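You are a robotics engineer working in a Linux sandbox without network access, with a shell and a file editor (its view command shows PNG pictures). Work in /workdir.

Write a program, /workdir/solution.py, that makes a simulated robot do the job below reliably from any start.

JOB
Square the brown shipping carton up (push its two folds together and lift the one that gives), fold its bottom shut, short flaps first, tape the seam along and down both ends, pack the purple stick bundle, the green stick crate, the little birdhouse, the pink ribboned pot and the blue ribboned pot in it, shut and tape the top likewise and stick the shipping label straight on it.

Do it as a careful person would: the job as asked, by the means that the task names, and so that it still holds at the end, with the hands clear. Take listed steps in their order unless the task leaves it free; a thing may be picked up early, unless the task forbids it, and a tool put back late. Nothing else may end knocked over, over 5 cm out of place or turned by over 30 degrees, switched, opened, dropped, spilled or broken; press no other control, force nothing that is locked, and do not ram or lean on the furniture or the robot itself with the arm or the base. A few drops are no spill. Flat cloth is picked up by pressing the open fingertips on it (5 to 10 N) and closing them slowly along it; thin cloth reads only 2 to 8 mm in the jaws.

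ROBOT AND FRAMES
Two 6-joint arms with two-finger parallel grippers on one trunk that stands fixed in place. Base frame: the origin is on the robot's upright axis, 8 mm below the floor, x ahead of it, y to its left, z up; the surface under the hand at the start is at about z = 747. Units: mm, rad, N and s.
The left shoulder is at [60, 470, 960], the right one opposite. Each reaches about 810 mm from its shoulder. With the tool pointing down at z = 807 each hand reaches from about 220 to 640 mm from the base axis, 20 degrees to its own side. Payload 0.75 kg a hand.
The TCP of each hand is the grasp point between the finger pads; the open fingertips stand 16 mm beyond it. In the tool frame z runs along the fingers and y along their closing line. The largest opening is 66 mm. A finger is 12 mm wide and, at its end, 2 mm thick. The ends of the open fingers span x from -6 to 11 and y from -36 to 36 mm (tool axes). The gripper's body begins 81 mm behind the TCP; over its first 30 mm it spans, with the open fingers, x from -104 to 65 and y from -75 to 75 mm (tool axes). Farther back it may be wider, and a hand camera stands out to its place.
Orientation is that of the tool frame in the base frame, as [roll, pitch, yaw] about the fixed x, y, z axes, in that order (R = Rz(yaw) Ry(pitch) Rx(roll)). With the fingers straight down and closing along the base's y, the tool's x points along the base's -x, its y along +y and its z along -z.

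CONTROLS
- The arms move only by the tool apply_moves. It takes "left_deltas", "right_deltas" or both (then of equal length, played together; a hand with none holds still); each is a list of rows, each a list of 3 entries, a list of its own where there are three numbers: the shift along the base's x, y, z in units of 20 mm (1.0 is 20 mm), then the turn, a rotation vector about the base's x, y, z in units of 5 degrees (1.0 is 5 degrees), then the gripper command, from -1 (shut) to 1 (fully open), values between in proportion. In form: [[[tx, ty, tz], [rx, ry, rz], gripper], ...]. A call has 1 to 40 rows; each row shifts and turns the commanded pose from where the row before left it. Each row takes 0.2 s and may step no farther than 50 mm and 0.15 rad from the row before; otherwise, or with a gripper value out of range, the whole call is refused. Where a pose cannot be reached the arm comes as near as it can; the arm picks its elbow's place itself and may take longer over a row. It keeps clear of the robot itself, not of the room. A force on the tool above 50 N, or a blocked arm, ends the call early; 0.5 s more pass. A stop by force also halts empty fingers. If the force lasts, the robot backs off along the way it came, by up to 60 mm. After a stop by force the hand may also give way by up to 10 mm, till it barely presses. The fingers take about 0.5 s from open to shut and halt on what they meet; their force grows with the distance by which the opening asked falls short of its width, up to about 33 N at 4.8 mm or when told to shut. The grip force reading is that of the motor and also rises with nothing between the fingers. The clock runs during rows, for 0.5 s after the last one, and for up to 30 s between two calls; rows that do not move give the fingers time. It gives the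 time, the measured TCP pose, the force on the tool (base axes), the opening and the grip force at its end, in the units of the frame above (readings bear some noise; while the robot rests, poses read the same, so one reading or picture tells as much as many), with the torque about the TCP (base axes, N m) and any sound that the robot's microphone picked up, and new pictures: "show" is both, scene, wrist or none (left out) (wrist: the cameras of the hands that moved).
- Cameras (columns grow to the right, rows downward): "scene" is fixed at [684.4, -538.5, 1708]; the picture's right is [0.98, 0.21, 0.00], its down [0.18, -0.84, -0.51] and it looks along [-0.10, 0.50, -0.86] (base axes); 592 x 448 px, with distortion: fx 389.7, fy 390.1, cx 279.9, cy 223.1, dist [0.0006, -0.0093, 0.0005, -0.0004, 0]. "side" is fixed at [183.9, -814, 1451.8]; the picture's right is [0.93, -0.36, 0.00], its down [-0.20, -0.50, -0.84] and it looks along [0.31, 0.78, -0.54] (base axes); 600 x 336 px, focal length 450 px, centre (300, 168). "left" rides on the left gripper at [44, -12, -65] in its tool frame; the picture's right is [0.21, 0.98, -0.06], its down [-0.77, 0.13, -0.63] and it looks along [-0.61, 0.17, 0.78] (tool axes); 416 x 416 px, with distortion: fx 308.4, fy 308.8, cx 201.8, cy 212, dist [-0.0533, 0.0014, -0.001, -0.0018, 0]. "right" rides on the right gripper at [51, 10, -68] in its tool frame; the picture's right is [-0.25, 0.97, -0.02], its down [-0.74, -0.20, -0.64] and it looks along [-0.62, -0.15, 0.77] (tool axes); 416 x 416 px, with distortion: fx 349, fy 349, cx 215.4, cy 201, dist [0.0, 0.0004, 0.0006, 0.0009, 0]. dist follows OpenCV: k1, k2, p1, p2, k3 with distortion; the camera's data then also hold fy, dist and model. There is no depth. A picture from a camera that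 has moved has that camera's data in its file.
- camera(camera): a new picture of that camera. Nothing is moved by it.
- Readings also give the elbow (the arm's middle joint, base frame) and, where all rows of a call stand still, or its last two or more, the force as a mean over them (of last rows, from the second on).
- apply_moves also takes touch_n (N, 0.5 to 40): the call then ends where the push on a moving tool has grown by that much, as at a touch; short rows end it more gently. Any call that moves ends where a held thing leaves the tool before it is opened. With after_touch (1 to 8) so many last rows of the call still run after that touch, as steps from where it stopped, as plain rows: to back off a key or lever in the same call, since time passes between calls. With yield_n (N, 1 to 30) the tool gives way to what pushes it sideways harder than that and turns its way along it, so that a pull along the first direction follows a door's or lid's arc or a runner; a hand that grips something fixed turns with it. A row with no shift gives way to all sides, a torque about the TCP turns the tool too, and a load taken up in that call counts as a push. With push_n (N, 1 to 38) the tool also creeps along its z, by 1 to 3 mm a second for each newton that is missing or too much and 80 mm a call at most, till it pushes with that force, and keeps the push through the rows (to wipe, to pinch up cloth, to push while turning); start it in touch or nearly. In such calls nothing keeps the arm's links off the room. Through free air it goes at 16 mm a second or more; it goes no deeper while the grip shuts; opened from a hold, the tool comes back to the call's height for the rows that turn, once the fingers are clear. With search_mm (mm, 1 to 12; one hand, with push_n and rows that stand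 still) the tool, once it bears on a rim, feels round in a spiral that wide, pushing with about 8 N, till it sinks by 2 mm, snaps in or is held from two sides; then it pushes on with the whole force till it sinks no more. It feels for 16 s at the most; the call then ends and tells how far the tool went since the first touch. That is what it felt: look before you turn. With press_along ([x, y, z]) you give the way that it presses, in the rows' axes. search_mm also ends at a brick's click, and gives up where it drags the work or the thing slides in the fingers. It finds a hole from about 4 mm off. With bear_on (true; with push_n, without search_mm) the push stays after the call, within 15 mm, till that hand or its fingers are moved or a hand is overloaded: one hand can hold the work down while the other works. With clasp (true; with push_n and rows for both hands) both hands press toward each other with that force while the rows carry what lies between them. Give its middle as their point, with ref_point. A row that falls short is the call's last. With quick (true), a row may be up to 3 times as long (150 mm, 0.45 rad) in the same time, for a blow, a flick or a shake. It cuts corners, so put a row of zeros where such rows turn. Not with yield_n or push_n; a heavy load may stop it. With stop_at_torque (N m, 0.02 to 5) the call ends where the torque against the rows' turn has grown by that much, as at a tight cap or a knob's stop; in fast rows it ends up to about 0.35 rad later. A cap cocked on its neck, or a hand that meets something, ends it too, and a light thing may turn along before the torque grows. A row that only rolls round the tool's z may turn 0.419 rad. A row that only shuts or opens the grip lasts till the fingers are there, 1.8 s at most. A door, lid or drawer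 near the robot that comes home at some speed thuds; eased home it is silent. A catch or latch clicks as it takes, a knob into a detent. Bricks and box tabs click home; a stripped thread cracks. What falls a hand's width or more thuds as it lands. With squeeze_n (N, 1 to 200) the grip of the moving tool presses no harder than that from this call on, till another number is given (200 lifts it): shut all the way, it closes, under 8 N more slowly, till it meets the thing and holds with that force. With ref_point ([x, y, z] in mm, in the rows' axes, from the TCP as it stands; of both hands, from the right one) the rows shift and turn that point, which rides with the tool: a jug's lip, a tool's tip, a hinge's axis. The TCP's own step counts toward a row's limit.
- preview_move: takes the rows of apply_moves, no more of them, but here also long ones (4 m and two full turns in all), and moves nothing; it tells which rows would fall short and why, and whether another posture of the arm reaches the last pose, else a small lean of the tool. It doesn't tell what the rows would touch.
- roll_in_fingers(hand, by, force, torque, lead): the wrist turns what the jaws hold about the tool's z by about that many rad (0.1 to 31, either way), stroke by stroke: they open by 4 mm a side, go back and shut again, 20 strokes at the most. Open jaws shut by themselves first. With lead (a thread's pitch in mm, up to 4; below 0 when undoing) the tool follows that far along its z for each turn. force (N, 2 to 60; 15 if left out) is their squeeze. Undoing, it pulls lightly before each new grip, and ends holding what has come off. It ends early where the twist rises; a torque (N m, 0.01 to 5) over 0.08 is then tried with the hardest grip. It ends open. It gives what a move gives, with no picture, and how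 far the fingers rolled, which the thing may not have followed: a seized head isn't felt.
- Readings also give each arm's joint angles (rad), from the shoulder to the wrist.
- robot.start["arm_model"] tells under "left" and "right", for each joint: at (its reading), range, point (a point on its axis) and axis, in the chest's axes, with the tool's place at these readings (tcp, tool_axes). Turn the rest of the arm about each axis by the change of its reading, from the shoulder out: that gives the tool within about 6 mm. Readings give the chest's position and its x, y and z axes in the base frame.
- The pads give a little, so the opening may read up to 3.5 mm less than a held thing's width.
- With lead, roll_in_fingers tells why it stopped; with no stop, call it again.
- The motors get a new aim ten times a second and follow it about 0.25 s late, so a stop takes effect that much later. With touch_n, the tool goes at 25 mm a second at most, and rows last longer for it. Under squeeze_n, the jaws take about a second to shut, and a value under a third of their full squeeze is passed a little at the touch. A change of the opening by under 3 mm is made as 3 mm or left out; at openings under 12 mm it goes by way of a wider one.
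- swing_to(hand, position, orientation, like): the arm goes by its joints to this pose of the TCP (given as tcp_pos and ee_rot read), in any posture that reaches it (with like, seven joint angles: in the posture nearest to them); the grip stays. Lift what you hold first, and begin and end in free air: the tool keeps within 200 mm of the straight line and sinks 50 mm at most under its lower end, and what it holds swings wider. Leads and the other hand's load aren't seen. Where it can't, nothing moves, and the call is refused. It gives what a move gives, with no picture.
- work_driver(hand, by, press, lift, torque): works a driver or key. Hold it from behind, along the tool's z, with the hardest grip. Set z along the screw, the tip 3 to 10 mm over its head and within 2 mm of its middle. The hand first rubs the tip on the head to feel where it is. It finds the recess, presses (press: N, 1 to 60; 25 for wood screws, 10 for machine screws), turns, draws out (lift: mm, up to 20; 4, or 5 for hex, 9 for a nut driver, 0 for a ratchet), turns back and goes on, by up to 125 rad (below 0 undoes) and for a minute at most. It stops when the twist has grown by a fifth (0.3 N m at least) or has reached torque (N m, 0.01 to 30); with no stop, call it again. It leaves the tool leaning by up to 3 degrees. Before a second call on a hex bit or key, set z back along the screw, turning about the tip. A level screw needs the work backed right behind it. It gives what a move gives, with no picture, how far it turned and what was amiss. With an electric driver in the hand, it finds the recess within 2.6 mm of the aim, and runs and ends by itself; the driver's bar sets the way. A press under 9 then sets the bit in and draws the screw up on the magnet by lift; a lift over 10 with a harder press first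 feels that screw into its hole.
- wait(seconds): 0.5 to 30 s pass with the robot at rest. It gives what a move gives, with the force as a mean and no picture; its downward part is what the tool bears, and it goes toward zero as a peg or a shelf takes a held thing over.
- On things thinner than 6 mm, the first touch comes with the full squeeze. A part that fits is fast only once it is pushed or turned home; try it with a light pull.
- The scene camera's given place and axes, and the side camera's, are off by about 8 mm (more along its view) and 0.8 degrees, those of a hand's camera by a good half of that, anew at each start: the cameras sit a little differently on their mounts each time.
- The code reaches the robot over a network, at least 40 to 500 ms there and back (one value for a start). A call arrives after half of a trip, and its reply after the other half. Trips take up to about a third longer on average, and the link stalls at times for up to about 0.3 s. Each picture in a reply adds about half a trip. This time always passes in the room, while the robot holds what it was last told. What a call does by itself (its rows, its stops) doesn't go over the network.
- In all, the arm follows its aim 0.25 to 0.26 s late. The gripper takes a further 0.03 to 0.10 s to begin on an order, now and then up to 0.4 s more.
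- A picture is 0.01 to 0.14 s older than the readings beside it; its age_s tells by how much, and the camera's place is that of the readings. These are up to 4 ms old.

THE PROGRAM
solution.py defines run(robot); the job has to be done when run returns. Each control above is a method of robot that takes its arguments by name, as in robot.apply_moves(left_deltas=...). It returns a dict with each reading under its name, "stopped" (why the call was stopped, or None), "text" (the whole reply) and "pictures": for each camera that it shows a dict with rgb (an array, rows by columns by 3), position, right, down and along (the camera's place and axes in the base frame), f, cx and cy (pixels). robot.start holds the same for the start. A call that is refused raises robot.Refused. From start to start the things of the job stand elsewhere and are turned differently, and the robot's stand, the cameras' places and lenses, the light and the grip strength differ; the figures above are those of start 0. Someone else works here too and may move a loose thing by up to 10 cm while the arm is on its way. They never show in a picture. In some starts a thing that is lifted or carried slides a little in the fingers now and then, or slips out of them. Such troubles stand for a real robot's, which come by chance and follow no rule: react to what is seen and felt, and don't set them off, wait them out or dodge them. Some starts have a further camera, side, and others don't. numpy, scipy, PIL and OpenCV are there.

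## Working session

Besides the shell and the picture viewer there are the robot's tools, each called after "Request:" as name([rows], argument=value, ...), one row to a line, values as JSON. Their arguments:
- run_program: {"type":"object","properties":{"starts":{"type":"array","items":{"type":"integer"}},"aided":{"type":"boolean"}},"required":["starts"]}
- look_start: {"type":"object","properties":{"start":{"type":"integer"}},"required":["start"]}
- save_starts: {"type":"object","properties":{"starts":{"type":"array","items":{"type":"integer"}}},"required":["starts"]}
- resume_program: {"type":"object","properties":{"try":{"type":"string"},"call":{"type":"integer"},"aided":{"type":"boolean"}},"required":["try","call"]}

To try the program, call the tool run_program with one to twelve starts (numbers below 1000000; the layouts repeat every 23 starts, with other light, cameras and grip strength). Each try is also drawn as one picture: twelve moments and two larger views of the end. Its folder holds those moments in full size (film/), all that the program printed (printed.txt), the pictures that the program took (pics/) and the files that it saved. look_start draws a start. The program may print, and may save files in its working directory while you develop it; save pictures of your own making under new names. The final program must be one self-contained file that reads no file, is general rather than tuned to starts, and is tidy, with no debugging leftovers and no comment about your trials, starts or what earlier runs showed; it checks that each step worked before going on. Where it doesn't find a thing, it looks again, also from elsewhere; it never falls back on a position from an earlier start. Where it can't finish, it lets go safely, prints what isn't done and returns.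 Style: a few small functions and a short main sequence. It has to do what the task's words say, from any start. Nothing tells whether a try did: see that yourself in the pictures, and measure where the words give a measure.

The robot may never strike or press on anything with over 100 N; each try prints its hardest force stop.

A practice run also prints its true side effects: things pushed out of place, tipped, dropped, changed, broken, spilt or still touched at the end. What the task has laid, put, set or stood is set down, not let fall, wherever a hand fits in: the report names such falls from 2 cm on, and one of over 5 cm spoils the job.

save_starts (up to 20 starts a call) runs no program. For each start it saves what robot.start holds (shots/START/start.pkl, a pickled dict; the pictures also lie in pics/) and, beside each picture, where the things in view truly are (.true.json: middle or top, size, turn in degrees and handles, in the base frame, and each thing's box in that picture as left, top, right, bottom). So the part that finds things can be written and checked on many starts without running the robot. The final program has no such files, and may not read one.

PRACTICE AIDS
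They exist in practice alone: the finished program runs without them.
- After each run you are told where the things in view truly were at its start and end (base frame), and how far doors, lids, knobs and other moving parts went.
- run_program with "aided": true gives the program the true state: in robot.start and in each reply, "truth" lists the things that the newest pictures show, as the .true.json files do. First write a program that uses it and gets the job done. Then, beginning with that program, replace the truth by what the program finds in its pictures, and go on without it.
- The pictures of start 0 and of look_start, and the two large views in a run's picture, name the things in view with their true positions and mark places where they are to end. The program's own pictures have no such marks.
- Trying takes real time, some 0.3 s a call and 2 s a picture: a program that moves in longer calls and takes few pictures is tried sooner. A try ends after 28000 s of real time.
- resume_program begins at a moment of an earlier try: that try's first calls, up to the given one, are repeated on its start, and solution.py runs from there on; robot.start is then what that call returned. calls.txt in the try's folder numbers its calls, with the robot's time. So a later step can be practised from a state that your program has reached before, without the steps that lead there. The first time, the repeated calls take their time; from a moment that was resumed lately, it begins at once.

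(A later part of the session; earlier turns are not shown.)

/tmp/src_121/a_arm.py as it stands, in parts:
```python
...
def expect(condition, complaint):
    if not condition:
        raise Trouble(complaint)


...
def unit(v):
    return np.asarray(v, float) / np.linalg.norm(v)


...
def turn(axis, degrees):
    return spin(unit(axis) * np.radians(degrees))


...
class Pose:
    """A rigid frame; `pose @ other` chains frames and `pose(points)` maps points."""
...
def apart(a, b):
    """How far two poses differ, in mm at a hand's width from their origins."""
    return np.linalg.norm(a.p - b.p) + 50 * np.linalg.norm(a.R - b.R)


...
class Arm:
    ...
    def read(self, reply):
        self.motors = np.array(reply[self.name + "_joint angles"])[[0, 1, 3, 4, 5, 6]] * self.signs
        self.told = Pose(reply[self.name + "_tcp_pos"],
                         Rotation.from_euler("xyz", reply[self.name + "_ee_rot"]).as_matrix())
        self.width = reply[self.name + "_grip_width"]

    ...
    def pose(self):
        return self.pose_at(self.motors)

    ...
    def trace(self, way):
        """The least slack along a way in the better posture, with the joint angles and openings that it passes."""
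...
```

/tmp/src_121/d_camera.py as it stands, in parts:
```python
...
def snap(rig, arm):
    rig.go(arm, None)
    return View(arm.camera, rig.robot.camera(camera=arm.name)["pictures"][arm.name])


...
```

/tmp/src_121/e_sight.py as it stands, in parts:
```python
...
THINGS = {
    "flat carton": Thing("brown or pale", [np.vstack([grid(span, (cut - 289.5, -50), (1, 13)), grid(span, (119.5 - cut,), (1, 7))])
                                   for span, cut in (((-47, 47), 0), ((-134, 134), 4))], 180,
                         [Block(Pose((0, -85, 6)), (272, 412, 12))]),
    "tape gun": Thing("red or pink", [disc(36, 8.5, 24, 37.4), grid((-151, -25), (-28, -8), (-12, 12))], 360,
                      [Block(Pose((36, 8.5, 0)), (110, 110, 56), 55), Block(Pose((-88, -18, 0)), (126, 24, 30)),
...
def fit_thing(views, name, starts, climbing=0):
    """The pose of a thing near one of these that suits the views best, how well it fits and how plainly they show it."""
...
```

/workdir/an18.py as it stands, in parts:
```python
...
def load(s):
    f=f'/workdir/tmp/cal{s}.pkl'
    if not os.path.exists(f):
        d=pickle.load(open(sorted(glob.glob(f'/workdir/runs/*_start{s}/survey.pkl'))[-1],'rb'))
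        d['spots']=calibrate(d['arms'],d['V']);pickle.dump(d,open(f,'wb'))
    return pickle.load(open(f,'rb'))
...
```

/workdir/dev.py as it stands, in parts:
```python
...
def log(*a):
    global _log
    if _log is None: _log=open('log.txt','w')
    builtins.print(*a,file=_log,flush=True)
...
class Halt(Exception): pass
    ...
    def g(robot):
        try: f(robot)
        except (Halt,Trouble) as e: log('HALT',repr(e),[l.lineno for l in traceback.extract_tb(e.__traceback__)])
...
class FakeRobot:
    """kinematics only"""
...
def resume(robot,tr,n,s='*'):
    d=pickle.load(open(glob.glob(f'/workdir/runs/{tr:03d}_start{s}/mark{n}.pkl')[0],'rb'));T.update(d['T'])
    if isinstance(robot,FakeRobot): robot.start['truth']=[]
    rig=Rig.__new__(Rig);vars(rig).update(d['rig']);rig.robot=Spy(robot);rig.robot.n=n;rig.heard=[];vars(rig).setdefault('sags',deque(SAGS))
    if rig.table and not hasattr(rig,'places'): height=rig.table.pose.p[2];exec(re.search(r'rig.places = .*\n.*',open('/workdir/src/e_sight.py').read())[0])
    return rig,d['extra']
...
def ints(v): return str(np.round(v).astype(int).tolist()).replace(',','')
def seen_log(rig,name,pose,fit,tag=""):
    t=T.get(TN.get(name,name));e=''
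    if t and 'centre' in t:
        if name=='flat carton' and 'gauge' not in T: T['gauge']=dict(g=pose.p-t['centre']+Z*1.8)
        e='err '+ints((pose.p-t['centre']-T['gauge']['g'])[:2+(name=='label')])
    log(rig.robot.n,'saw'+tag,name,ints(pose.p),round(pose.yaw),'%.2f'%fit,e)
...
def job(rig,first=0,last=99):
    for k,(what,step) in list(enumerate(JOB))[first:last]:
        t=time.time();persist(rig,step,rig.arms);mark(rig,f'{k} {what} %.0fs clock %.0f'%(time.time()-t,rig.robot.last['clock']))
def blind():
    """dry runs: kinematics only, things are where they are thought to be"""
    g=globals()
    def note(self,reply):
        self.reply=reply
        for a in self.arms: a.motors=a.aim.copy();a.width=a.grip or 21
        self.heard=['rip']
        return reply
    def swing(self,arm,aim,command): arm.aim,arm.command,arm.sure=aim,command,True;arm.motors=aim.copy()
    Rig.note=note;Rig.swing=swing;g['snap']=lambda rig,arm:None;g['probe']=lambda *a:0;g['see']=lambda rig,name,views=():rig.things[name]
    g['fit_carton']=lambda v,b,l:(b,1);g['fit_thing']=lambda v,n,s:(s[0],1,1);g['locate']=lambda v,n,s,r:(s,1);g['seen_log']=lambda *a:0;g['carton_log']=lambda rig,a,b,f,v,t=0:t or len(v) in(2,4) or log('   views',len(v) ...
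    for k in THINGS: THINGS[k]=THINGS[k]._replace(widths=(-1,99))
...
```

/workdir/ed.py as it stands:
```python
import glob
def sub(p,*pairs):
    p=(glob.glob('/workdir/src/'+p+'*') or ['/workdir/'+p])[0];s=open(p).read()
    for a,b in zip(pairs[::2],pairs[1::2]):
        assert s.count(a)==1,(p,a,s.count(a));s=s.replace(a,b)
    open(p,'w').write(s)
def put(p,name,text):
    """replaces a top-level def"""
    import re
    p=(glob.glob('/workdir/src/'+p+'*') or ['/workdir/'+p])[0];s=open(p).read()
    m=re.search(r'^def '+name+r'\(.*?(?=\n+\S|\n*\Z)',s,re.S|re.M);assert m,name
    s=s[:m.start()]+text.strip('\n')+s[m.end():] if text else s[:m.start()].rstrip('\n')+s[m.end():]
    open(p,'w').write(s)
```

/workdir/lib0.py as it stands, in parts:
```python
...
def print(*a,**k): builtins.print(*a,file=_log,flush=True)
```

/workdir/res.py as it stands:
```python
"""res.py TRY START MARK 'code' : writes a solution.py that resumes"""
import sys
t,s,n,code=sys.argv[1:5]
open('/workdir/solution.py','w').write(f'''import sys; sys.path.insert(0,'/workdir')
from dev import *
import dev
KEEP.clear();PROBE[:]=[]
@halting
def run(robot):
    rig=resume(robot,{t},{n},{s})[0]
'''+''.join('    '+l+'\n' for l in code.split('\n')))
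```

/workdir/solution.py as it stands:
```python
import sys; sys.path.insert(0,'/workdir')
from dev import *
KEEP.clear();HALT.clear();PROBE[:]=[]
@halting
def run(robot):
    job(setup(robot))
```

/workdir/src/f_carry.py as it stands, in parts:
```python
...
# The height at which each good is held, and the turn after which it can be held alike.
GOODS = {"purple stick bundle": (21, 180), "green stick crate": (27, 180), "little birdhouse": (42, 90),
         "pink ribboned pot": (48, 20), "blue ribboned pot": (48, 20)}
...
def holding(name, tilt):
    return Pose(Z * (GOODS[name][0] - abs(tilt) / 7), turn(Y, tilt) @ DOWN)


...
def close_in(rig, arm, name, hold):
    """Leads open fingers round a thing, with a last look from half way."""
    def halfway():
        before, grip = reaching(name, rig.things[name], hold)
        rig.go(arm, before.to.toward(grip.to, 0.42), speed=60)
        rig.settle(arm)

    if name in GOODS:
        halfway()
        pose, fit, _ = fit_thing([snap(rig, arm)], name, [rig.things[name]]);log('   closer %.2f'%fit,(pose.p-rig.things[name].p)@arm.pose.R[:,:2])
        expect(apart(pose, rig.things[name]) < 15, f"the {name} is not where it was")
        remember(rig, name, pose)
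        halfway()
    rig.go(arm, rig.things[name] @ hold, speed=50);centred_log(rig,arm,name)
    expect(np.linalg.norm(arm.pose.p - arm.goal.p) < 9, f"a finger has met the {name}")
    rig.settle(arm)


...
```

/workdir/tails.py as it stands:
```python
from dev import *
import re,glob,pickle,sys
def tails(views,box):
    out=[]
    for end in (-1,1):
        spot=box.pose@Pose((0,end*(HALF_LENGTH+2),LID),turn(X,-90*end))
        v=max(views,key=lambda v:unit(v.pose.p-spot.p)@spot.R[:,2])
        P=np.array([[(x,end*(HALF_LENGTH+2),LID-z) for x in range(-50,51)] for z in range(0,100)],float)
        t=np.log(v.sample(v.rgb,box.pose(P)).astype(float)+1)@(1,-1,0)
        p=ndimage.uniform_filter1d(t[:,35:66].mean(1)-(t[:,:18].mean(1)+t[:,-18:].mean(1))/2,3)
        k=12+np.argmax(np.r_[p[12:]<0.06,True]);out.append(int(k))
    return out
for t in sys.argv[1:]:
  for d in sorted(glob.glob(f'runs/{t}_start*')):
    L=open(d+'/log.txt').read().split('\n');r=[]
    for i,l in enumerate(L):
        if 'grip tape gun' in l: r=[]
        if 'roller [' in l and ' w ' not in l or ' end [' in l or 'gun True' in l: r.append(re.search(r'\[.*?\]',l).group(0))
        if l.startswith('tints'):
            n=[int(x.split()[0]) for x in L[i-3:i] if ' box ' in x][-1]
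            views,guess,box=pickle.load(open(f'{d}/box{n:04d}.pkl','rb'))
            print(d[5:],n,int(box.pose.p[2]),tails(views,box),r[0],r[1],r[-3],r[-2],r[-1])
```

```bash
cd /workdir && python3 - <<'E'
import glob,re,collections
for d in sorted(glob.glob('runs/1*_start*')):
    try: L=open(d+'/log.txt').read().split('\n')
    except: continue
    plan=[]
    for l in L:
        if l.startswith('stowage'): plan=re.findall(r'([lr])(-?\d+)\[(.*?)\]',l);gap=l.split()[1]
        if 'stowed' in l and plan:
            k=5-len(plan);p=plan.pop(0);t=l.split()[-1]
            if abs(int(p[1]))>40: print(d[-2:],k,*p,l.strip()[12:],end=' | ')
E
echo; grep -n -B6 -A3 "tilt 31" runs/121_start72/log.txt | cut -c1-140; grep "== mark" runs/121_start72/log.txt runs/121_start74/log.txt | cut -c1-80
```

```text
46 3 l -52 24 -84 -75 [-8 4 31] tilt 0 | 47 4 l -42 -36 -72 -135 [-2 7 31] tilt 0 | 48 2 l 42 36 -72 120 [0 -7 31] tilt 0 | 49 4 l -42 -48 -60 -150 [-2 -2 31] tilt 0 | 51 4 l -42 -36 -72 -135 [1 2 31] tilt 0 | 53 4 l -42 -36 -72 -135 [1 5 30] tilt 0 | 54 3 l -42 -48 -60 -150 [-2 0 31] tilt 0 | 56 2 l -42 48 36 0 [9 -1 30] tilt 8 | 56 3 l -42 -48 -60 -150 [-2 0 30] tilt 0 | 57 4 l -42 -36 -72 -135 [-5 4 31] tilt 0 | 58 0 l -52 36 -60 -60 [-1 0 13] tilt 0 | 58 2 l -42 -36 -72 -120 [3 -6 32] tilt 0 | 58 3 l -42 -36 -12 -120 [-2 0 28] tilt 0 | 59 3 l -42 -36 -72 -135 [1 3 31] tilt 0 | 60 4 l -42 -36 -72 -135 [0 4 31] tilt 0 | 65 3 l -42 36 -72 -45 [1 3 31] tilt 0 | 67 3 l -42 -36 -84 -120 [-3 1 31] tilt 0 | 69 4 l -42 -36 -72 -135 [0 3 31] tilt 0 | 70 4 l -42 -36 -72 -135 [-1 17 30] tilt 0 | 71 2 l 42 36 -72 120 [3 -1 31] tilt 0 | 72 2 l -42 24 -84 -75 [7 -8 39] tilt 31 | 72 3 l -42 48 0 -30 [-7 -2 28] tilt 0 | 73 3 l -42 -36 -72 -135 [2 2 31] tilt 0 | 74 4 l -42 36 -84 -60 [8 6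 39] tilt 32 | 75 3 l -42 -36 -84 -120 [-3 2 31] tilt 0 | 76 3 l -42 -36 -72 -135 [0 0 30] tilt 0 | 77 3 l -52 24 -84 -75 [-4 5 31] tilt 0 | 77 4 l -42 48 -12 -30 [3 4 27] tilt 0 | 78 2 l -42 -24 -84 -105 [0 -4 32] tilt 0 | 79 2 l -42 36 -60 -60 [2 0 31] tilt 0 | 80 4 l -42 -36 -72 -135 [-5 0 31] tilt 0 | 
117-     true bbf=90 lbf=90 fbf=90 rbf=90 lsr=7 btf=-41 ltf=-38 ftf=-41 rtf=-38 bw=92 walls off [1 0 -1] [-1 4 -1] [-1 1 -1] [1 3 -1]
118-685 saw little birdhouse [622 97 750] -98 0.83 err [-3 1]
119-   closer 0.78 [6.  0.1]
120-   lag [-1.3 -2.2 -0.4] centred 4.8
121-   unsettled 698 left [2 -1 2] [0 -2 -4 -2 4] [-1 2 6 0 -3] [0 1 -8 -3 4] [0 2 -7 1 2]
122-699 grip little birdhouse left 48.9
123:   stowed True [7 -8 39] tilt 31
124-730 box [380 -61 802] moved [12 -9] -1 shear 0 [-43 -37 -42 -39] 0.97 4
125-     true bbf=90 lbf=90 fbf=90 rbf=90 lsr=7 btf=-41 ltf=-38 ftf=-40 rtf=-38 bw=92 walls off [2 0 -1] [-1 4 -1] [0 1 -1] [1 3 -1]
126-738 saw pink ribboned pot [583 411 750] 1 0.86 err [3 2]
runs/121_start72/log.txt:== mark 151 0 finding the things 278s clock 344
runs/121_start72/log.txt:== mark 214 1 making room 87s clock 466
runs/121_start72/log.txt:== mark 286 2 squaring the carton 93s clock 608
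runs/121_start72/log.txt:== mark 311 3 standing it up 47s clock 667
runs/121_start72/log.txt:== mark 441 4 shutting and taping its bottom 296s clock
runs/121_start72/log.txt:== mark 495 5 turning it over 113s clock 1080
runs/121_start72/log.txt:== mark 837 6 packing it 454s clock 1730
runs/121_start72/log.txt:== mark 1010 7 shutting and taping its top 405s clock 2
runs/121_start72/log.txt:== mark 1089 8 sticking the label on 176s clock 2293
runs/121_start72/log.txt:== mark 1091 9 putting the gun back 2s clock 2297
runs/121_start74/log.txt:== mark 143 0 finding the things 243s clock 361
runs/121_start74/log.txt:== mark 241 1 making room 138s clock 546
runs/121_start74/log.txt:== mark 299 2 squaring the carton 73s clock 658
runs/121_start74/log.txt:== mark 327 3 standing it up 45s clock 726
runs/121_start74/log.txt:== mark 467 4 shutting and taping its bottom 326s clock
runs/121_start74/log.txt:== mark 514 5 turning it over 128s clock 1185
runs/121_start74/log.txt:== mark 871 6 packing it 493s clock 1922
runs/121_start74/log.txt:== mark 1031 7 shutting and taping its top 426s clock 2
runs/121_start74/log.txt:== mark 1104 8 sticking the label on 169s clock 2515
runs/121_start74/log.txt:== mark 1110 9 putting the gun back 5s clock 2524
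```

```bash
cd /workdir && cat > an43.py <<'E'
from dev import *
import dev,re
blind()
for s,n,name,b,t in((72,495,'little birdhouse',(24,-84,-75),-42),(74,514,'blue ribboned pot',(36,-84,-60),-42),(74,514,'blue ribboned pot',(-36,-72,-135),-42),(74,514,'blue ribboned pot',(24,-84,-75),-52)):
    rig=resume(FakeRobot(1),121,n,s)[0];arm=rig.left
    box=pickle.load(open(f'runs/121_start{s}/box{730 if s==72 else 820:04d}.pkl','rb'))[1]
    down=box.pose@Pose((*b[:2],FLOOR),turn(Z,b[2]))@holding(name,t)
    above = down + Z * 185 + 40 * unit((arm.mount - down.p) * (X + Y))
    least,rows=arm.trace([above,down+Z*100,down]);print(s,round(least,2),ints(down.R[:,2]*100),*[ints(np.degrees(r[0])) for r in rows[::2]])
E
python3 an43.py; sed -n '699,716p' runs/121_start72/calls.txt | tr '\n' ';'
```

```text
72 0.14 [57 -36 -74] [-61 37 61 23 46 -40] [-61 43 57 24 44 -42] [-60 51 51 25 42 -42] [-60 54 53 28 38 -46] [-60 57 54 31 34 -50]
74 0.03 [64 -20 -74] [-63 41 55 37 56 -62] [-63 48 50 38 54 -63] [-63 57 42 38 54 -63] [-63 60 44 40 50 -67] [-63 63 45 43 46 -70]
74 0.07 [-3 -67 -74] [-53 39 59 -30 51 49] [-54 46 54 -31 49 50] [-54 54 47 -31 48 51] [-54 57 49 -34 44 55] [-54 61 49 -37 41 58]
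74 0.14 [67 -42 -62] [-63 34 74 48 33 -65] [-63 41 70 52 30 -68] [-62 48 64 54 29 -71] [-62 52 65 61 27 -78] [-62 57 64 68 25 -86]
699 1479.4 s apply_moves;700 1481.1 s apply_moves;701 1486.6 s apply_moves;702 1487.5 s apply_moves;703 1488.4 s apply_moves;704 1489.2 s apply_moves;705 1490.1 s apply_moves;706 1491.6 s apply_moves;707 1493.5 s apply_moves;708 1494.6 s apply_moves;709 1495.8 s apply_moves;710 1499.1 s apply_moves;711 1499.3 s camera;712 1507.3 s apply_moves;713 1508.2 s apply_moves;714 1509.1 s apply_moves;715 1509.2 s camera;716 1514.8 s apply_moves;
```

```bash
cd /workdir && python3 res.py 121 72 495 "old=Rig.go
def go(self,arm,*way,**k):
    old(self,arm,*way,**k)
    n='little birdhouse'
    if (arm.held==n or n in self.packed) and np.linalg.norm(self.carton.pose.inv(arm.pose.p))<200:
        self.robot.camera(camera='scene');self.robot.camera(camera='left');t=T[n];B=self.carton.pose.inv;G=T['gauge']['g']
        log('  W',self.robot.n,'hand',ints(B(arm.pose.p)),'err',ints(arm.pose.p-arm.goal.p),arm.width,'thing',ints(B(t['centre']+G)),t.get('tilt'),'box',ints(B(T['carton']['centre']+G)),ints(self.robot.last['left_contact_force']))
Rig.go=go
ost=dev.stow
def stow(rig,name,b):
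    ost(rig,name,b)
    if name=='little birdhouse': raise Halt()
dev.stow=stow
job(rig,6,7)"
```

```text
(no output)
```

Request:
resume_program(try="121_start72", call=495, aided=true)

```text
start 72: the program ran to its end; ended at 1526 s after 237 calls; force stops 0; side effects: none; picture: runs/122_start72/film.png
truly, at the start (base frame, mm): brown shipping carton middle [426.0, 45.0, 751.0], turned -79.0 degrees; purple stick bundle middle [480.0, 260.0, 762.0], turned 16.0 degrees; brown shipping carton inside top [382.0, 36.0, 838.0], turned -79.0 degrees; green stick crate middle [330.0, 310.0, 766.0], turned 40.0 degrees; little birdhouse middle [627.0, 61.0, 781.0], turned -77.0 degrees; pink ribboned pot middle [587.0, 408.0, 780.0], turned 41.0 degrees; blue ribboned pot middle [626.0, 169.0, 780.0], turned 161.0 degrees; shipping label middle [665.0, -301.0, 825.0], turned -83.0 degrees; brown shipping carton back bottom flap middle [368.0, -140.0, 761.0], turned to 0.0 degrees (shut 90.0, open 0.0); brown shipping carton front bottom flap middle [334.0, 26.0, 751.0], turned to 0.0 degrees (shut 90.0, open 0.0); brown shipping carton back wall middle [460.0, -122.0, 761.0], turned to 178.0 degrees (shut 90.0, open 0.0); brown shipping carton left bottom flap middle [331.0, 61.0, 758.0], turned to 0.0 degrees (shut 90.0, open 0.0); brown shipping carton left wall middle [419.0, 79.0, 758.0], turned to 2.0 degrees (shut 90.0, open 0.0); brown shipping carton back top flap middle [552.0, -103.0, 761.0], turned to 0.0 degrees (shut 90.0, open 0.0); brown shipping carton front top flap middle [518.0, 63.0, 751.0], turned to 0.0 degrees (shut 90.0, open 0.0); brown shipping carton left top flap middle [507.0, 97.0, 758.0], turned to 0.0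 degrees (shut 90.0, open 0.0)
truly, at the end (base frame, mm): brown shipping carton middle [437.0, 7.0, 802.0], turned -48.0 degrees; purple stick bundle middle [357.0, -68.0, 769.0], turned -93.0 degrees; brown shipping carton inside top [372.0, -51.0, 757.0], turned -48.0 degrees; green stick crate middle [420.0, -46.0, 772.0], turned 177.0 degrees; little birdhouse middle [413.0, -123.0, 788.0], turned -154.0 degrees; pink ribboned pot middle [587.0, 408.0, 780.0], turned 41.0 degrees; blue ribboned pot middle [630.0, 176.0, 780.0], turned 160.0 degrees; shipping label middle [665.0, -301.0, 825.0], turned -83.0 degrees; brown shipping carton back top flap middle [291.0, -133.0, 885.0], turned to -40.8 degrees (shut 90.0, open 0.0); brown shipping carton right top flap middle [474.0, -163.0, 883.0], turned to -38.0 degrees (shut 90.0, open 0.0); brown shipping carton front top flap middle [458.0, 26.0, 885.0], turned to -42.0 degrees (shut 90.0, open 0.0); brown shipping carton back wall middle [312.0, -114.0, 802.0], turned to 92.1 degrees (shut 90.0, open 0.0); brown shipping carton right wall middle [456.0, -144.0, 802.0], turned to 87.9 degrees (shut 90.0, open 0.0); brown shipping carton left top flap middle [274.0, 57.0, 883.0], turned to -38.6 degrees (shut 90.0, open 0.0); brown shipping carton right bottom flap middle [426.0, -113.0, 755.0], turned to 89.8 degrees (shut 90.0, open 0.0); brown shipping carton back bottom flap middle [344.0, -85.0, 751.0], turned to 90.0 degrees (shut 90.0, open 0.0)
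truly, parts that move: brown shipping carton back bottom flap turns from 90 (shut) to 0 (open) degrees: 0 at the start, -3.6 to 90.3 on the way, 90 at the end; brown shipping carton front bottom flap turns from 90 (shut) to 0 (open) degrees: 0 at the start, -1.3 to 90.3 on the way, 90 at the end; brown shipping carton back wall turns from 90 (shut) to 0 (open) degrees: 178 at the start, 89.9 to 178 on the way, 92.1 at the end; brown shipping carton left bottom flap turns from 90 (shut) to 0 (open) degrees: 0 at the start, 0 to 90 on the way, 89.8 at the end; brown shipping carton left wall turns from 90 (shut) to 0 (open) degrees: 2 at the start, 2 to 90 on the way, 87.9 at the end; brown shipping carton back top flap turns from 90 (shut) to 0 (open) degrees: 0 at the start, -82.7 to 3.3 on the way, -40.8 at the end; brown shipping carton front top flap turns from 90 (shut) to 0 (open) degrees: 0 at the start, -84.9 to 5.4 on the way, -42 at the end; brown shipping carton left top flap turns from 90 (shut) to 0 (open) degrees: 0 at the start, -78.8 to 0 on the way, -38.6 at the end
```

```bash
cd /workdir && grep -E "stowage| W |stowed|HALT|TROUBLE" runs/122*/log.txt | cut -c1-170; ls runs/122*/pics/*.png | tail -12 | sed 's/.*\///' | tr '\n' ' '
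```

```text
stowage 5.5 l-15[-24 0 -135] l-42[36 -24 -45] l-30[-12 -72 -105] l15[0 84 -75] l-15[-48 48 -165]
   stowed True [0 0 13] tilt 0
   stowed True [3 -1 16] tilt 4
  W 717 hand [-14 -75 93] err [0 -4 1] 48.6 thing [-18 -82 90] 1 box [86 2 1] [-16 25 -3]
  W 724 hand [-14 -73 11] err [-1 -2 4] 48.6 thing [-18 -79 5] 1 box [86 2 1] [2 -3 5]
  W 727 hand [-15 -71 -9] err [-2 -1 0] 48.6 thing [-18 -77 -13] 0 box [86 2 1] [3 -6 6]
  W 731 hand [-6 -35 180] err [0 -3 2] 60.6 thing [-19 -78 -13] 0 box [86 2 1] [14 -22 2]
   stowed True [-1 -9 32] tilt 0
HALT Halt() [16, 21, 121, 58, 89, 19]
750_left.png 757_left.png 760_left.png 774_scene.png 775_left.png 781_scene.png 782_left.png 784_scene.png 785_left.png 788_scene.png 789_left.png 790_left.png 
```

```bash
cd /workdir && grep stowage runs/121_start72/log.txt && python3 - <<'E'
import re
l=[x for x in open('/workdir/runs/121_start72/log.txt') if x.startswith('stowage')][0]
P=[(int(t),*map(int,b.split())) for t,b in re.findall(r'[lr](-?\d+)\[(.*?)\]',l)]
s=open('/workdir/solution.py').read()
s=s.replace("    job(rig,6,7)",f"    dev.stowage=lambda rig,box:{{n:Berth(rig.left,t,Pose((x,y,FLOOR),turn(Z,w)),0,0) for n,(t,x,y,w) in zip(GOODS,{P})}}\n    job(rig,6,7)")
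open('/workdir/solution.py','w').write(s)
E
```

```text
stowage 5.5 l0[12 48 -135] l-30[-36 -48 -135] l-42[24 -84 -75] l-42[48 0 -30] l-30[-48 60 165]
```

Request:
resume_program(try="121_start72", call=495, aided=true)

```text
start 72: the program ran to its end; ended at 1495 s after 235 calls; force stops 0; side effects: none; picture: runs/123_start72/film.png
truly, at the start (base frame, mm): brown shipping carton middle [426.0, 45.0, 751.0], turned -79.0 degrees; purple stick bundle middle [480.0, 260.0, 762.0], turned 16.0 degrees; brown shipping carton inside top [382.0, 36.0, 838.0], turned -79.0 degrees; green stick crate middle [330.0, 310.0, 766.0], turned 40.0 degrees; little birdhouse middle [627.0, 61.0, 781.0], turned -77.0 degrees; pink ribboned pot middle [587.0, 408.0, 780.0], turned 41.0 degrees; blue ribboned pot middle [626.0, 169.0, 780.0], turned 161.0 degrees; shipping label middle [665.0, -301.0, 825.0], turned -83.0 degrees; brown shipping carton back bottom flap middle [368.0, -140.0, 761.0], turned to 0.0 degrees (shut 90.0, open 0.0); brown shipping carton front bottom flap middle [334.0, 26.0, 751.0], turned to 0.0 degrees (shut 90.0, open 0.0); brown shipping carton back wall middle [460.0, -122.0, 761.0], turned to 178.0 degrees (shut 90.0, open 0.0); brown shipping carton left bottom flap middle [331.0, 61.0, 758.0], turned to 0.0 degrees (shut 90.0, open 0.0); brown shipping carton left wall middle [419.0, 79.0, 758.0], turned to 2.0 degrees (shut 90.0, open 0.0); brown shipping carton back top flap middle [552.0, -103.0, 761.0], turned to 0.0 degrees (shut 90.0, open 0.0); brown shipping carton front top flap middle [518.0, 63.0, 751.0], turned to 0.0 degrees (shut 90.0, open 0.0); brown shipping carton left top flap middle [507.0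, 97.0, 758.0], turned to 0.0 degrees (shut 90.0, open 0.0)
truly, at the end (base frame, mm): brown shipping carton middle [448.0, -4.0, 802.0], turned -49.0 degrees; purple stick bundle middle [367.0, -23.0, 769.0], turned -94.0 degrees; brown shipping carton inside top [383.0, -61.0, 757.0], turned -49.0 degrees; green stick crate middle [387.0, -122.0, 773.0], turned -95.0 degrees; little birdhouse middle [457.0, -104.0, 795.0], turned -123.0 degrees; pink ribboned pot middle [587.0, 408.0, 780.0], turned 41.0 degrees; blue ribboned pot middle [630.0, 176.0, 780.0], turned 160.0 degrees; shipping label middle [665.0, -301.0, 825.0], turned -83.0 degrees; brown shipping carton front top flap middle [470.0, 15.0, 885.0], turned to -41.2 degrees (shut 90.0, open 0.0); brown shipping carton right top flap middle [483.0, -175.0, 883.0], turned to -38.3 degrees (shut 90.0, open 0.0); brown shipping carton back top flap middle [300.0, -141.0, 885.0], turned to -40.7 degrees (shut 90.0, open 0.0); brown shipping carton right wall middle [464.0, -155.0, 802.0], turned to 87.9 degrees (shut 90.0, open 0.0); brown shipping carton left top flap middle [287.0, 48.0, 883.0], turned to -37.8 degrees (shut 90.0, open 0.0); brown shipping carton back wall middle [321.0, -122.0, 802.0], turned to 92.1 degrees (shut 90.0, open 0.0); brown shipping carton front bottom flap middle [416.0, -32.0, 751.0], turned to 90.0 degrees (shut 90.0, open 0.0); brown shipping carton right bottom flap middle [435.0, -124.0, 755.0], turned to 89.8 degrees (shut 90.0, open 0.0)
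truly, parts that move: brown shipping carton back bottom flap turns from 90 (shut) to 0 (open) degrees: 0 at the start, 0 to 90.1 on the way, 90 at the end; brown shipping carton front bottom flap turns from 90 (shut) to 0 (open) degrees: 0 at the start, 0 to 90.1 on the way, 90 at the end; brown shipping carton back wall turns from 90 (shut) to 0 (open) degrees: 178 at the start, 92.1 to 178 on the way, 92.1 at the end; brown shipping carton left bottom flap turns from 90 (shut) to 0 (open) degrees: 0 at the start, 0 to 89.8 on the way, 89.7 at the end; brown shipping carton left wall turns from 90 (shut) to 0 (open) degrees: 2 at the start, 2 to 87.9 on the way, 87.9 at the end; brown shipping carton back top flap turns from 90 (shut) to 0 (open) degrees: 0 at the start, -83.2 to 1.2 on the way, -40.7 at the end; brown shipping carton front top flap turns from 90 (shut) to 0 (open) degrees: 0 at the start, -84.2 to 0 on the way, -41.2 at the end; brown shipping carton left top flap turns from 90 (shut) to 0 (open) degrees: 0 at the start, -78.5 to 0 on the way, -37.8 at the end
```

```bash
cd /workdir && grep -E "stowage| W |stowed|HALT|TROUBLE|closer|lag" runs/123*/log.txt | cut -c1-170; ls runs/123*/pics/*.png | tail -12 | sed 's/.*\///' | tr '\n' ' '
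```

```text
   closer 0.87 [ 0.7 -0.2]
   lag [2.5 0.2 2.4] centred -1.0
   stowed True [-2 -1 13] tilt 0
   closer 0.92 [-0.2 -1.1]
   lag [1.6 1.2 0.5] centred -1.8
   stowed True [-3 -1 17] tilt 0
   closer 0.79 [ 3.9 -0.8]
   lag [-1.7 -0.1 -1.7] centred 4.7
  W 715 hand [25 -84 92] err [0 0 2] 48.9 thing [24 -96 85] 0 box [86 1 1] [-11 19 1]
  W 722 hand [26 -83 3] err [1 2 -3] 48.6 thing [26 -94 1] 31 box [87 -15 1] [3 -5 4]
  W 725 hand [26 -84 -4] err [2 1 6] 48.6 thing [26 -95 -6] 32 box [87 -15 1] [-8 13 13]
  W 729 hand [31 -44 177] err [1 1 1] 60.6 thing [26 -95 -6] 31 box [87 -15 1] [11 -18 0]
   stowed True [9 -7 39] tilt 31
HALT Halt() [16, 22, 121, 58, 89, 19]
750_left.png 759_left.png 763_left.png 772_scene.png 773_left.png 779_scene.png 780_left.png 782_scene.png 783_left.png 786_scene.png 787_left.png 788_left.png 
```

```bash
cd /workdir && sed -n '1,104p;129,245p' src/e_sight.py
```

```text
# ---------------------------------------------------------------- finding things

# Colours by the logarithms of red and of blue over green.
COLOURS = {"grey": (0, 0), "table": (-0.22, 0.13), "pale": (0.05, -0.15), "brown": (0.2, -0.3), "purple": (0.6, 0.75), "green": (-0.42, -0.7),
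           "pink": (0.95, 0.47), "blue": (-0.75, 0.58), "red": (0.78, -0.05)}
SHADES = [*COLOURS, "white", "dark"]
CARDBOARD = "brown or pale, maybe purple green pink blue"


def balance(camera, views):
    """Takes a camera's grey from its own fingers, the only part of its pictures that is always dark."""
    pictures = np.array([view.rgb for view in views if view.camera is camera])
    brightest = pictures.max((0, 3))
    fingers = ndimage.binary_erosion(brightest < cv2.threshold(brightest, 0, 1, cv2.THRESH_OTSU)[0], iterations=5)
    camera.grey = pictures[:, fingers].mean((0, 1))


@lru_cache(64)
def classified(view):
    """Each pixel's place in the list of shades; the camera's own fingers count as dark."""
    rgb = (cv2.GaussianBlur(view.rgb, (0, 0), 0.6) / view.camera.grey + 0.03).astype(np.float32)
    tint = np.log(rgb[..., ::2] / rgb[..., 1:2])
    nearest = np.argmin([((tint - colour) ** 2).sum(-1) for colour in COLOURS.values()], 0)
    dark = ndimage.binary_opening((nearest == 0) & (rgb[..., 1] < 1.9), iterations=2)
    white = cv2.morphologyEx(np.uint8((nearest <= 1) & (rgb[..., 0] > 2.6)), cv2.MORPH_CLOSE, np.ones((7, 7)))
    tool = view.camera.arm.pose_at(view.motors)
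    fingers = silhouette(view, [tool(finger_points(view.opening, side)[:30]) for side in (1, -1)])
    return np.select([fingers > 0, white > 0, dark], [SHADES.index(shade) for shade in ("dark", "white", "dark")], nearest)


@lru_cache(64)
def evidence(view, colour):
    """From 1 where a pixel has one of these colours to -1 where not; the dark robot may hide anything."""
    sure = colour.partition("maybe")[0]
    votes = np.float32([1 if shade in sure else 0 if shade in colour + "dark" else -1 for shade in SHADES])
    return cv2.GaussianBlur(votes[classified(view)], (0, 0), 1.2)


def silhouette(view, parts):
    canvas = np.zeros(view.rgb.shape[:2], np.uint8)
    for part in parts:
        corners = (np.clip(view.project(part), -3000, 3000) * 16).astype(np.int32)
        cv2.fillConvexPoly(canvas, cv2.convexHull(corners), 1, shift=4)
    return canvas


def support(views, colour, parts):
    """How many pixels speak for a body of these convex parts, less those that speak against it."""
    masks = [silhouette(view, parts) for view in views]
    return sum(cv2.mean(evidence(view, colour), mask)[0] * cv2.countNonZero(mask) for view, mask in zip(views, masks))


def likeness(views, colour, parts):
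    """From 0 to 1: how well a body's outline fits the patch of its colour."""
    hits, misses = 0, 30
    for view in views:
        votes, inside = evidence(view, colour), silhouette(view, parts)
        around = cv2.dilate(inside, np.ones((21, 21))) > inside
        hits += votes[inside > 0].clip(0).sum()
        misses += votes[around].clip(0).sum() - votes[inside > 0].clip(None, 0).sum()
    return hits / (hits + misses)


def climb(score, start, steps, rounds=(1, -0.5, 0.3)):
    """The best values near the start; those with no step stay."""
    values, steps = np.array(start, float), np.diag(steps)[np.flatnonzero(steps)]
    for size in rounds:
        simplex = np.eye(len(steps) + 1)[:, 1:] * size
        values = values + minimize(lambda x: -score(values + x @ steps), simplex[0], method="Nelder-Mead",
                                   options=dict(initial_simplex=simplex, xatol=abs(size) / 8, fatol=np.inf)).x @ steps
    return values


def level(x, y, z, yaw):
    return Pose((x, y, z), turn(Z, yaw))


def chart(views, colour, height):
    """Spots 5 mm apart on a level, and the mean evidence of a colour at each."""
    spots = grid(np.arange(100, 900, 5), np.arange(-700, 700, 5), (height,)).reshape(160, 280, 3)
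    total, weights = np.zeros((160, 280)), 0.05
    for view in views:
        votes = view.sample(evidence(view, colour), spots)
        steepness = ((view.pose.p[2] - height) / np.linalg.norm(view.pose.p - spots, axis=-1)) ** 4
        total, weights = total + votes * steepness, weights + np.abs(votes) * steepness
    return spots, total / weights


def showing(views, point, most=8):
    """The views that show a point best."""
    return sorted(views, key=lambda view: (np.abs(view.project(point) / view.camera.size - 0.5).max() > 0.5,
                                           unit(point - view.pose.p)[2]))[:most]


def disc(x, y, z, radius):
    return Block(Pose((x, y, z)), (2 * radius, 2 * radius, 0), radius).outline(0)


def upright(*size, radius=0):
    return [Block(Pose(Z * size[2] / 2), size, radius)]




def solids(name, pose):
    return [Block(pose @ block.pose, 2 * block.half, block.radius) for block in THINGS[name].blocks]


def fit_thing(views, name, starts, climbing=0):
    """The pose of a thing near one of these that suits the views best, how well it fits and how plainly they show it."""
    def score(values):
        return support(seen, colour, [level(*values)(part) for part in parts])

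    colour, parts, symmetry = THINGS[name][:3]
    middle = np.mean(parts[0], 0)
    seen = showing(views, starts[0](middle))
    rough = max((climb(score, (*start.p, start.yaw), (8, 8, 0, 12), [2]) for start in starts), key=score)
    *place, yaw = climb(score, rough, (4, 4, climbing, 3))
    pose = level(*place, yaw - symmetry * np.round((yaw - starts[0].yaw) / symmetry))
    shown = sum(np.abs(view.sample(evidence(view, colour), pose([(parts[0] + middle) / 2]))).mean() for view in seen)
    return pose, likeness(seen, colour, [pose(part) for part in parts]), min(shown, 1)


def locate(views, name, guess, region, climbing=0):
    """The pose of a thing within a region, level with a guess and turned like it, and how well it fits there."""
    colour, parts, symmetry = THINGS[name][:3]
    middle = np.mean(parts[0], 0)
    spots, votes = chart(views, colour, guess(middle)[2])
    blur = np.ptp(np.vstack(parts)[:, :2], axis=0).min() / 15
    heat = ndimage.gaussian_filter(votes.clip(0), blur) - ndimage.gaussian_filter(votes.clip(0), 2 * blur)
    heat *= region.distance(spots) < 0
    peaks = (heat == ndimage.maximum_filter(heat, 7)) & (heat > max(0.5 * heat.max(), 0.05))
    groups = [[placed(middle, spot, turn(Z, yaw)) for yaw in guess.yaw + np.arange(0, symmetry, 36)]
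              for spot in spots[peaks][np.argsort(-heat[peaks])[:4]]]
    found = [fit_thing(views, name, starts, climbing) for starts in [[guess]] + groups if views]
    return max((one for one in found if region.distance(one[0].p) < 0), key=lambda one: one[1] * one[2], default=(guess, 0))[:2]


def remember(rig, name, pose):
    rig.things[name], rig.room[name] = pose, solids(name, pose)
    return pose


def overlook(rig, arm, target, bearing=0):
    """A list with a view of a target from above, from the arm's side or so many degrees round from there."""
    toward = turn(Z, -arm.side * bearing) @ unit((arm.mount - target) * (X + Y))
    return look(rig, arm, target, [target + toward * out + Z * up for out, up in ((110, 330), (190, 280), (260, 230))])


def see(rig, name, views=()):
    """Finds a thing anew and notes its place; unless these views show it where it was, further ones are taken."""
    last, views = rig.things[name], list(views)
    if views:
        pose, fit, _ = fit_thing(views, name, [last], 2 * (name == "label"));seen_log(rig,name,pose,fit)
        if fit > 0.62 and apart(pose, last) < 15:
            return remember(rig, name, pose)
    arm = min(rig.arms, key=lambda arm: (bool(arm.held) or arm.force.any(), np.linalg.norm(arm.mount - last.p)))
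    for bearing in (0, 50, -50):
        views += overlook(rig, arm, last.p, bearing)
        pose, fit = locate(views, name, last, Block(last, (400, 400, 400), 200));seen_log(rig,name,pose,fit,'+')
        if fit > 0.62:
            return remember(rig, name, pose)
    raise Trouble(f"the {name} is not to be seen")


def strays(rig, views):
    """The goods whose colour these views show where there should be none of them."""
    def astray(view, colour):
        known = silhouette(view, [block.outline(-1, 1) for item in rig.things.items() for block in solids(*item)])
        return (evidence(view, colour)[cv2.dilate(known, np.ones((31, 31))) == 0] > 0.9).sum() > 400

    return [name for name in GOODS if name not in rig.packed and any(astray(view, THINGS[name].colour) for view in views)]


def fit_carton(views, guess, loose):
    """The carton that fits the views best, and how well; `loose` tells if its shear and each upper flap may differ."""
    def carton(values):
        box = Carton(Pose(guess.pose.p + (*values[:2], 0), turn(Z, values[2]) @ guess.pose.R), guess.shear + values[3],
                     np.minimum(guess.upper + values[4:], np.maximum(guess.upper, 90)), guess.lower)
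        return box.but(pose=box.pose + Z * (guess.wall(FRONT).p - box.wall(FRONT).p))

    def score(values):
        return support(views, CARDBOARD, carton(values).panels()) - 0.5 * values[4:] @ values[4:]

    rough = climb(score, np.zeros(8), (10, 10, 5, 6 * loose[0], 0, 0, 0, 0), (2, -1))
    box = carton(climb(score, rough, (3, 3, 1.5, *np.multiply(loose, (2, 8, 8, 8, 8)))))
    return box, likeness(views, CARDBOARD, box.panels())


def view_carton(rig, guess, arms):
    middle = guess.bulk()[0].pose.p
    drops = (40, 0, 80) if min(*guess.upper, *guess.lower) > 75 else (0, 40, 80)
    rig.carton, rig.room["carton"] = guess, guess.bulk()
    return [view for arm, (ahead, aside) in product(arms, ((120, 220), (-80, 250))) for view in look(
        rig, arm, middle, [middle + (ahead - drop, (aside + drop / 2) * arm.side, 300 - drop) for drop in drops])]


def see_carton(rig, guess, arms, loose=(0, 1, 1, 1, 1), others=()):
    """Finds the carton near a guess, or near one of some others, and notes it; returns these hands' views of it."""
    views = view_carton(rig, guess, arms)
    box, fit = max((fit_carton(views, one, loose) for one in (guess, *others)), key=lambda option: option[1]);carton_log(rig,guess,box,fit,views)
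    expect(fit > (0.85 if box.upper.min() < 75 else 0.75), "the carton does not stand as it should")
    rig.carton, rig.room["carton"] = box, box.bulk()
    return views


def reach_carton(rig, ways):
    """Brings hands to the start of their ways and makes sure that the carton is still where it was seen."""
    rig.travel(ways)
    views = [snap(rig, arm) for arm in ways];carton_log(rig,rig.carton,rig.carton,likeness(views, CARDBOARD, rig.carton.panels()),views,'near')
    expect(likeness(views, CARDBOARD, rig.carton.panels()) > 0.6, "the carton is not where it was")


def table_top(views, flat):
    """The space over the table, as a block whose middle lies in the table's surface."""
    spots, votes = chart(views, "table pale brown purple green pink blue red", flat.p[2])
    patches = ndimage.label(ndimage.binary_opening(ndimage.gaussian_filter(votes, 1) > 0, iterations=3))[0]
    bare = (patches == np.bincount(patches[patches > 0]).argmax()) & (chart(views, "table", flat.p[2])[1] > 0)
    middle, size, yaw = cv2.minAreaRect(spots[ndimage.binary_opening(bare, iterations=2)][:, :2].astype(np.float32))
```

```bash
cd /workdir && grep -E "birdhouse" runs/123*/log.txt | cut -c1-170; grep -E "saw.*blue" runs/121_start74/log.txt;  grep -E "saw.*blue" runs/121_start70/log.txt
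```

```text
577 saw+ little birdhouse [623 97 750] -99 0.90 err [-1 2]
693 saw little birdhouse [619 98 750] -97 0.85 err [-5 2]
709 grip little birdhouse left 48.9
143 saw blue ribboned pot [407 405 731] 0 0.93 err [4 1]
601 saw+ blue ribboned pot [406 406 731] 1 0.96 err [3 1]
827 saw blue ribboned pot [410 406 731] 1 0.87 err [7 2]
147 saw blue ribboned pot [350 227 749] 0 0.91 err [3 0]
562 saw+ blue ribboned pot [352 226 749] 0 0.96 err [5 -2]
762 saw blue ribboned pot [344 227 749] 0 0.90 err [-3 -1]
```

```bash
cd /workdir && sed -n 105,107p src/e_sight.py && python3 - <<'E'
from ed import *
sub('e_','''def see(rig, name, views=()):''','''def glance(views, name, last):
    """The pose of a thing that has hardly moved, and how well it fits; a low view tells little of how far off a good is."""
    pose, fit, _ = fit_thing(views, name, [last], 2 * (name == "label"))
    ahead = unit(last(THINGS[name].parts[0]).mean(0) - views[0].pose.p) * (X + Y) * (name in GOODS)
    return pose + ahead * (ahead @ (last.p - pose.p)), fit * (apart(pose, last) < 15)


def see(rig, name, views=()):''','''        pose, fit, _ = fit_thing(views, name, [last], 2 * (name == "label"));seen_log(rig,name,pose,fit)
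        if fit > 0.62 and apart(pose, last) < 15:''','''        pose, fit = glance(views, name, last);seen_log(rig,name,pose,fit)
        if fit > 0.62:''')
sub('f_','''pose, fit, _ = fit_thing([snap(rig, arm)], name, [rig.things[name]]);''','''pose, fit = glance([snap(rig, arm)], name, rig.things[name]);''','''expect(apart(pose, rig.things[name]) < 15, f"the {name} is not where it was")''','''expect(fit > 0.2, f"the {name} is not where it was")''')
sub('dev.py',"g['fit_carton']=lambda v,b,l:(b,1);","g['fit_carton']=lambda v,b,l:(b,1);g['glance']=lambda v,n,l:(l,1);")
E
grep -h "closer" runs/1[012]*/log.txt | awk '{print $2}' | sort -n | head -5 | tr '\n' ' '; grep -n -B8 -A12 "STOP.*force" runs/121_start75/log.txt | cut -c1-170
```

```text
# A thing's telling colour and the convex parts that have it, the turn that leaves them alike, its solid shape,
# the least and most width in the fingers, the height of its frame above the table, and its weight.
Thing = namedtuple("Thing", "colour parts symmetry blocks widths height kg", defaults=(None, 0, 0.03))
0.00 0.42 0.45 0.63 0.66 114-673 saw+ green stick crate [535 122 735] -3 0.90 err [1 0]
115-678 saw+ little birdhouse [613 79 735] 66 0.89 err [-2 1]
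116-682 saw+ pink ribboned pot [621 176 735] 1 0.98 err [0 -1]
117-689 saw+ blue ribboned pot [629 -201 735] -1 0.98 err [2 1]
118-stowage 5.5 l-42[0 -48 -90] l-15[36 48 15] l-30[-48 48 165] l-30[48 -12 -30] r-30[-48 -36 180]
119-696 saw purple stick bundle [381 187 735] -27 0.68 err [0 0]
120-   closer 0.82 [-2.9  0.4]
121-   lag [-3.   0.5 -2.9] centred -0.5
122:!! STOP call 708 stopped in row 1 (left hand): the force on the tool passed its limit at 50 N (the readings are from after the 
123-TROUBLE stopped in row 1 (left hand): the force on the tool passed its limit at 50 N (the readings are from after the stop); the commanded pose is now the measured on
124-== mark 709 trouble
125-741 box [378 -48 787] moved [1 -1] -0 shear 0 [-43 -39 -40 -38] 0.98 4
126-     true bbf=90 lbf=90 fbf=90 rbf=90 lsr=7 btf=-40 ltf=-40 ftf=-42 rtf=-39 bw=92 walls off [1 0 -1] [-1 2 -1] [-1 -1 -1] [2 3 -1]
127-745 saw+ purple stick bundle [380 187 735] -27 0.87 err [0 -1]
128-749 saw+ green stick crate [534 122 735] -4 0.91 err [0 0]
129-753 saw+ little birdhouse [613 78 735] 66 0.89 err [-1 1]
130-758 saw+ pink ribboned pot [622 178 735] 0 0.98 err [1 0]
131-762 saw+ blue ribboned pot [630 -201 735] -1 0.98 err [2 1]
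132-stowage 5.5 l-30[24 -48 -60] l0[-12 48 -120] l-30[48 24 -15] l-42[-36 -84 -120] r-30[-48 -12 -150]
133-767 saw purple stick bundle [382 187 735] -27 0.72 err [1 -1]
134-   closer 0.76 [0.5 0.5]
```

```bash
cd /workdir && grep -B2 -A3 -E "closer 0.(00|4)" runs/1[012]*/log.txt | cut -c6-150 | head -24; python3 - <<'E'
from ed import *
sub('f_','"purple stick bundle": (21, 180)','"purple stick bundle": (25, 180)')
E
```

```text
106_start46/log.txt-     true bbf=90 lbf=90 fbf=90 rbf=90 lsr=7 btf=-42 ltf=-37 ftf=-41 rtf=-39 bw=92 walls off [-1 1 -1] [2 1 -1] [-2 -2 -1] [2 
106_start46/log.txt-796 saw pink ribboned pot [429 324 750] 0 0.80 err [-1 0]
106_start46/log.txt:   closer 0.42 [-4.9  1. ]
106_start46/log.txt-   lag [-1.  -0.4  0.7] centred 1020.5
106_start46/log.txt-812 grip pink ribboned pot left 46.3
106_start46/log.txt-   stowed True [-8 4 31] tilt 0

106_start50/log.txt-aside purple stick bundle left [440 185] to [440 221] 48
106_start50/log.txt-170 saw purple stick bundle [441 186 735] -53 0.81 err [2 -2]
106_start50/log.txt:   closer 0.00 [20.4 -3.5]
106_start50/log.txt-TROUBLE the purple stick bundle is not where it was ['make_room98', '<genexpr>98', 'put_aside75', 'pick_up103', 'close_in88',
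106_start50/log.txt-== mark 176 trouble
106_start50/log.txt-flat to [430 0 735] -12

115_start65/log.txt-stowage 8.0 l15[-12 -36 60] l-15[-24 60 135] r-42[36 -60 -30] l15[48 36 165] l-30[-48 0 -165]
115_start65/log.txt-583 saw purple stick bundle [288 304 742] -73 0.92 err [1 -2]
115_start65/log.txt:   closer 0.45 [ 4.5 -9.2]
115_start65/log.txt-TROUBLE the purple stick bundle is not where it was ['pack88', 'stow62', 'pick_up105', 'close_in90', 'expect23']
115_start65/log.txt-== mark 592 trouble
115_start65/log.txt-622 box [368 -30 794] moved [0 0] -0 shear 0 [-40 -38 -45 -38] 0.98 4
```

```bash
cd /workdir && grep tints runs/121_start70/log.txt; python3 tails.py 121 | cut -c1-60 | tr '\n' ';'; python3 -c "
import cv2;i=cv2.imread('runs/121_start70/box0437.jpg');cv2.imwrite('tmp/m.png',i[:,832:])"
```

```text
tints [25 23 24 21 20 19 19]
121_start70 437 885 [61, 12] [0 1 -3] [-2 -124 -2] [-3 112 -;121_start71 440 873 [12, 65] [-1 -1 -7] [-1 -126 -2] [-5 156;121_start71 558 873 [66, 65] [-6 -1 -5] [-1 -126 -2] [-3 156;121_start71 1114 790 [71, 48] [-5 -2 -4] [-3 -128 -8] [-5 15;121_start72 441 886 [65, 63] [1 -4 2] [-3 -131 -6] [-6 155 5;121_start72 1010 802 [46, 100] [1 -3 1] [-4 -132 -10] [-6 15;121_start73 484 872 [67, 67] [-1 0 -3] [-5 -133 -6] [-7 155 ;121_start73 1070 789 [46, 100] [-1 -1 -3] [-5 -133 -6] [-6 1;121_start74 467 867 [63, 62] [-1 0 -4] [-4 -135 -7] [-6 156 ;121_start74 1031 783 [100, 100] [-3 -1 -5] [-4 -134 -8] [-6 ;121_start75 557 870 [60, 62] [2 2 3] [-3 -134 -7] [-6 155 5];121_start75 1183 787 [100, 100] [4 1 3] [-3 -135 -8] [-3 155;121_start76 404 866 [65, 62] [3 -2 0] [-2 -129 -4] [-4 156 4;121_start76 942 782 [100, 100] [0 -4 -3] [-3 -131 -6] [-5 15;121_start77 544 880 [43, 68] [0 0 -3] [-3 -129 -3] [-3 156 6;121_start77 1140 797 [43, 100] [1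 2 -2] [-4 -128 -7] [-5 156;121_start78 503 876 [64, 23] [0 -1 -3] [-2 -126 -4] [-6 156 ;121_start78 606 876 [64, 42] [-2 -1 -2] [-2 -125 -2] [-6 156;121_start78 1250 792 [100, 43] [-2 0 -2] [-3 -124 -7] [-4 15;121_start79 349 884 [46, 63] [-1 -5 -5] [-3 -135 -8] [-6 155;121_start79 884 801 [45, 100] [3 -5 -4] [-4 -136 -9] [-5 155;121_start80 424 873 [63, 64] [0 -3 5] [-2 -130 -7] [-5 156 5;121_start80 969 789 [43, 100] [2 -4 3] [-5 -128 -8] [-6 155 ;121_start84 408 880 [64, 67] [-1 1 -3] [-2 -129 -5] [-4 153 ;121_start84 945 796 [100, 100] [0 0 -6] [-5 -129 -6] [-5 155;
```

View /workdir/tmp/m.png

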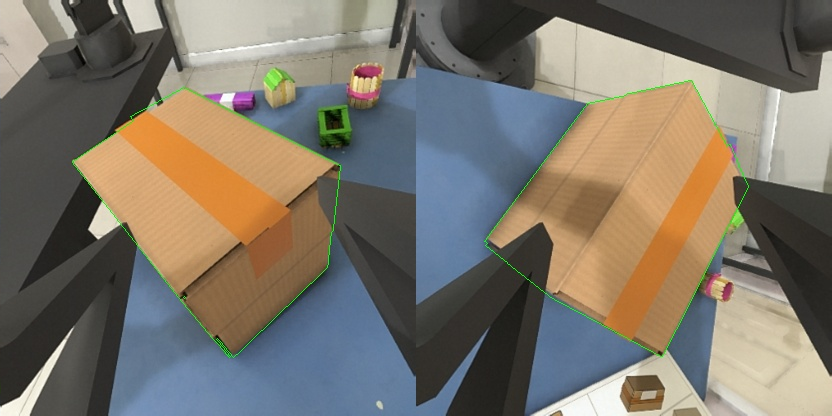

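```bash
cd /workdir && python3 -c "
import cv2,numpy as np;i=cv2.imread('runs/121_start70/box0437.jpg');j=cv2.imread('runs/121_start78/box0503.jpg');k=cv2.imread('runs/121_start71/box0440.jpg');cv2.imwrite('tmp/m.png',np.hstack([i[:,:416],j[:,:416],k[:,832:1248]]))"
```

```text
(no output)
```

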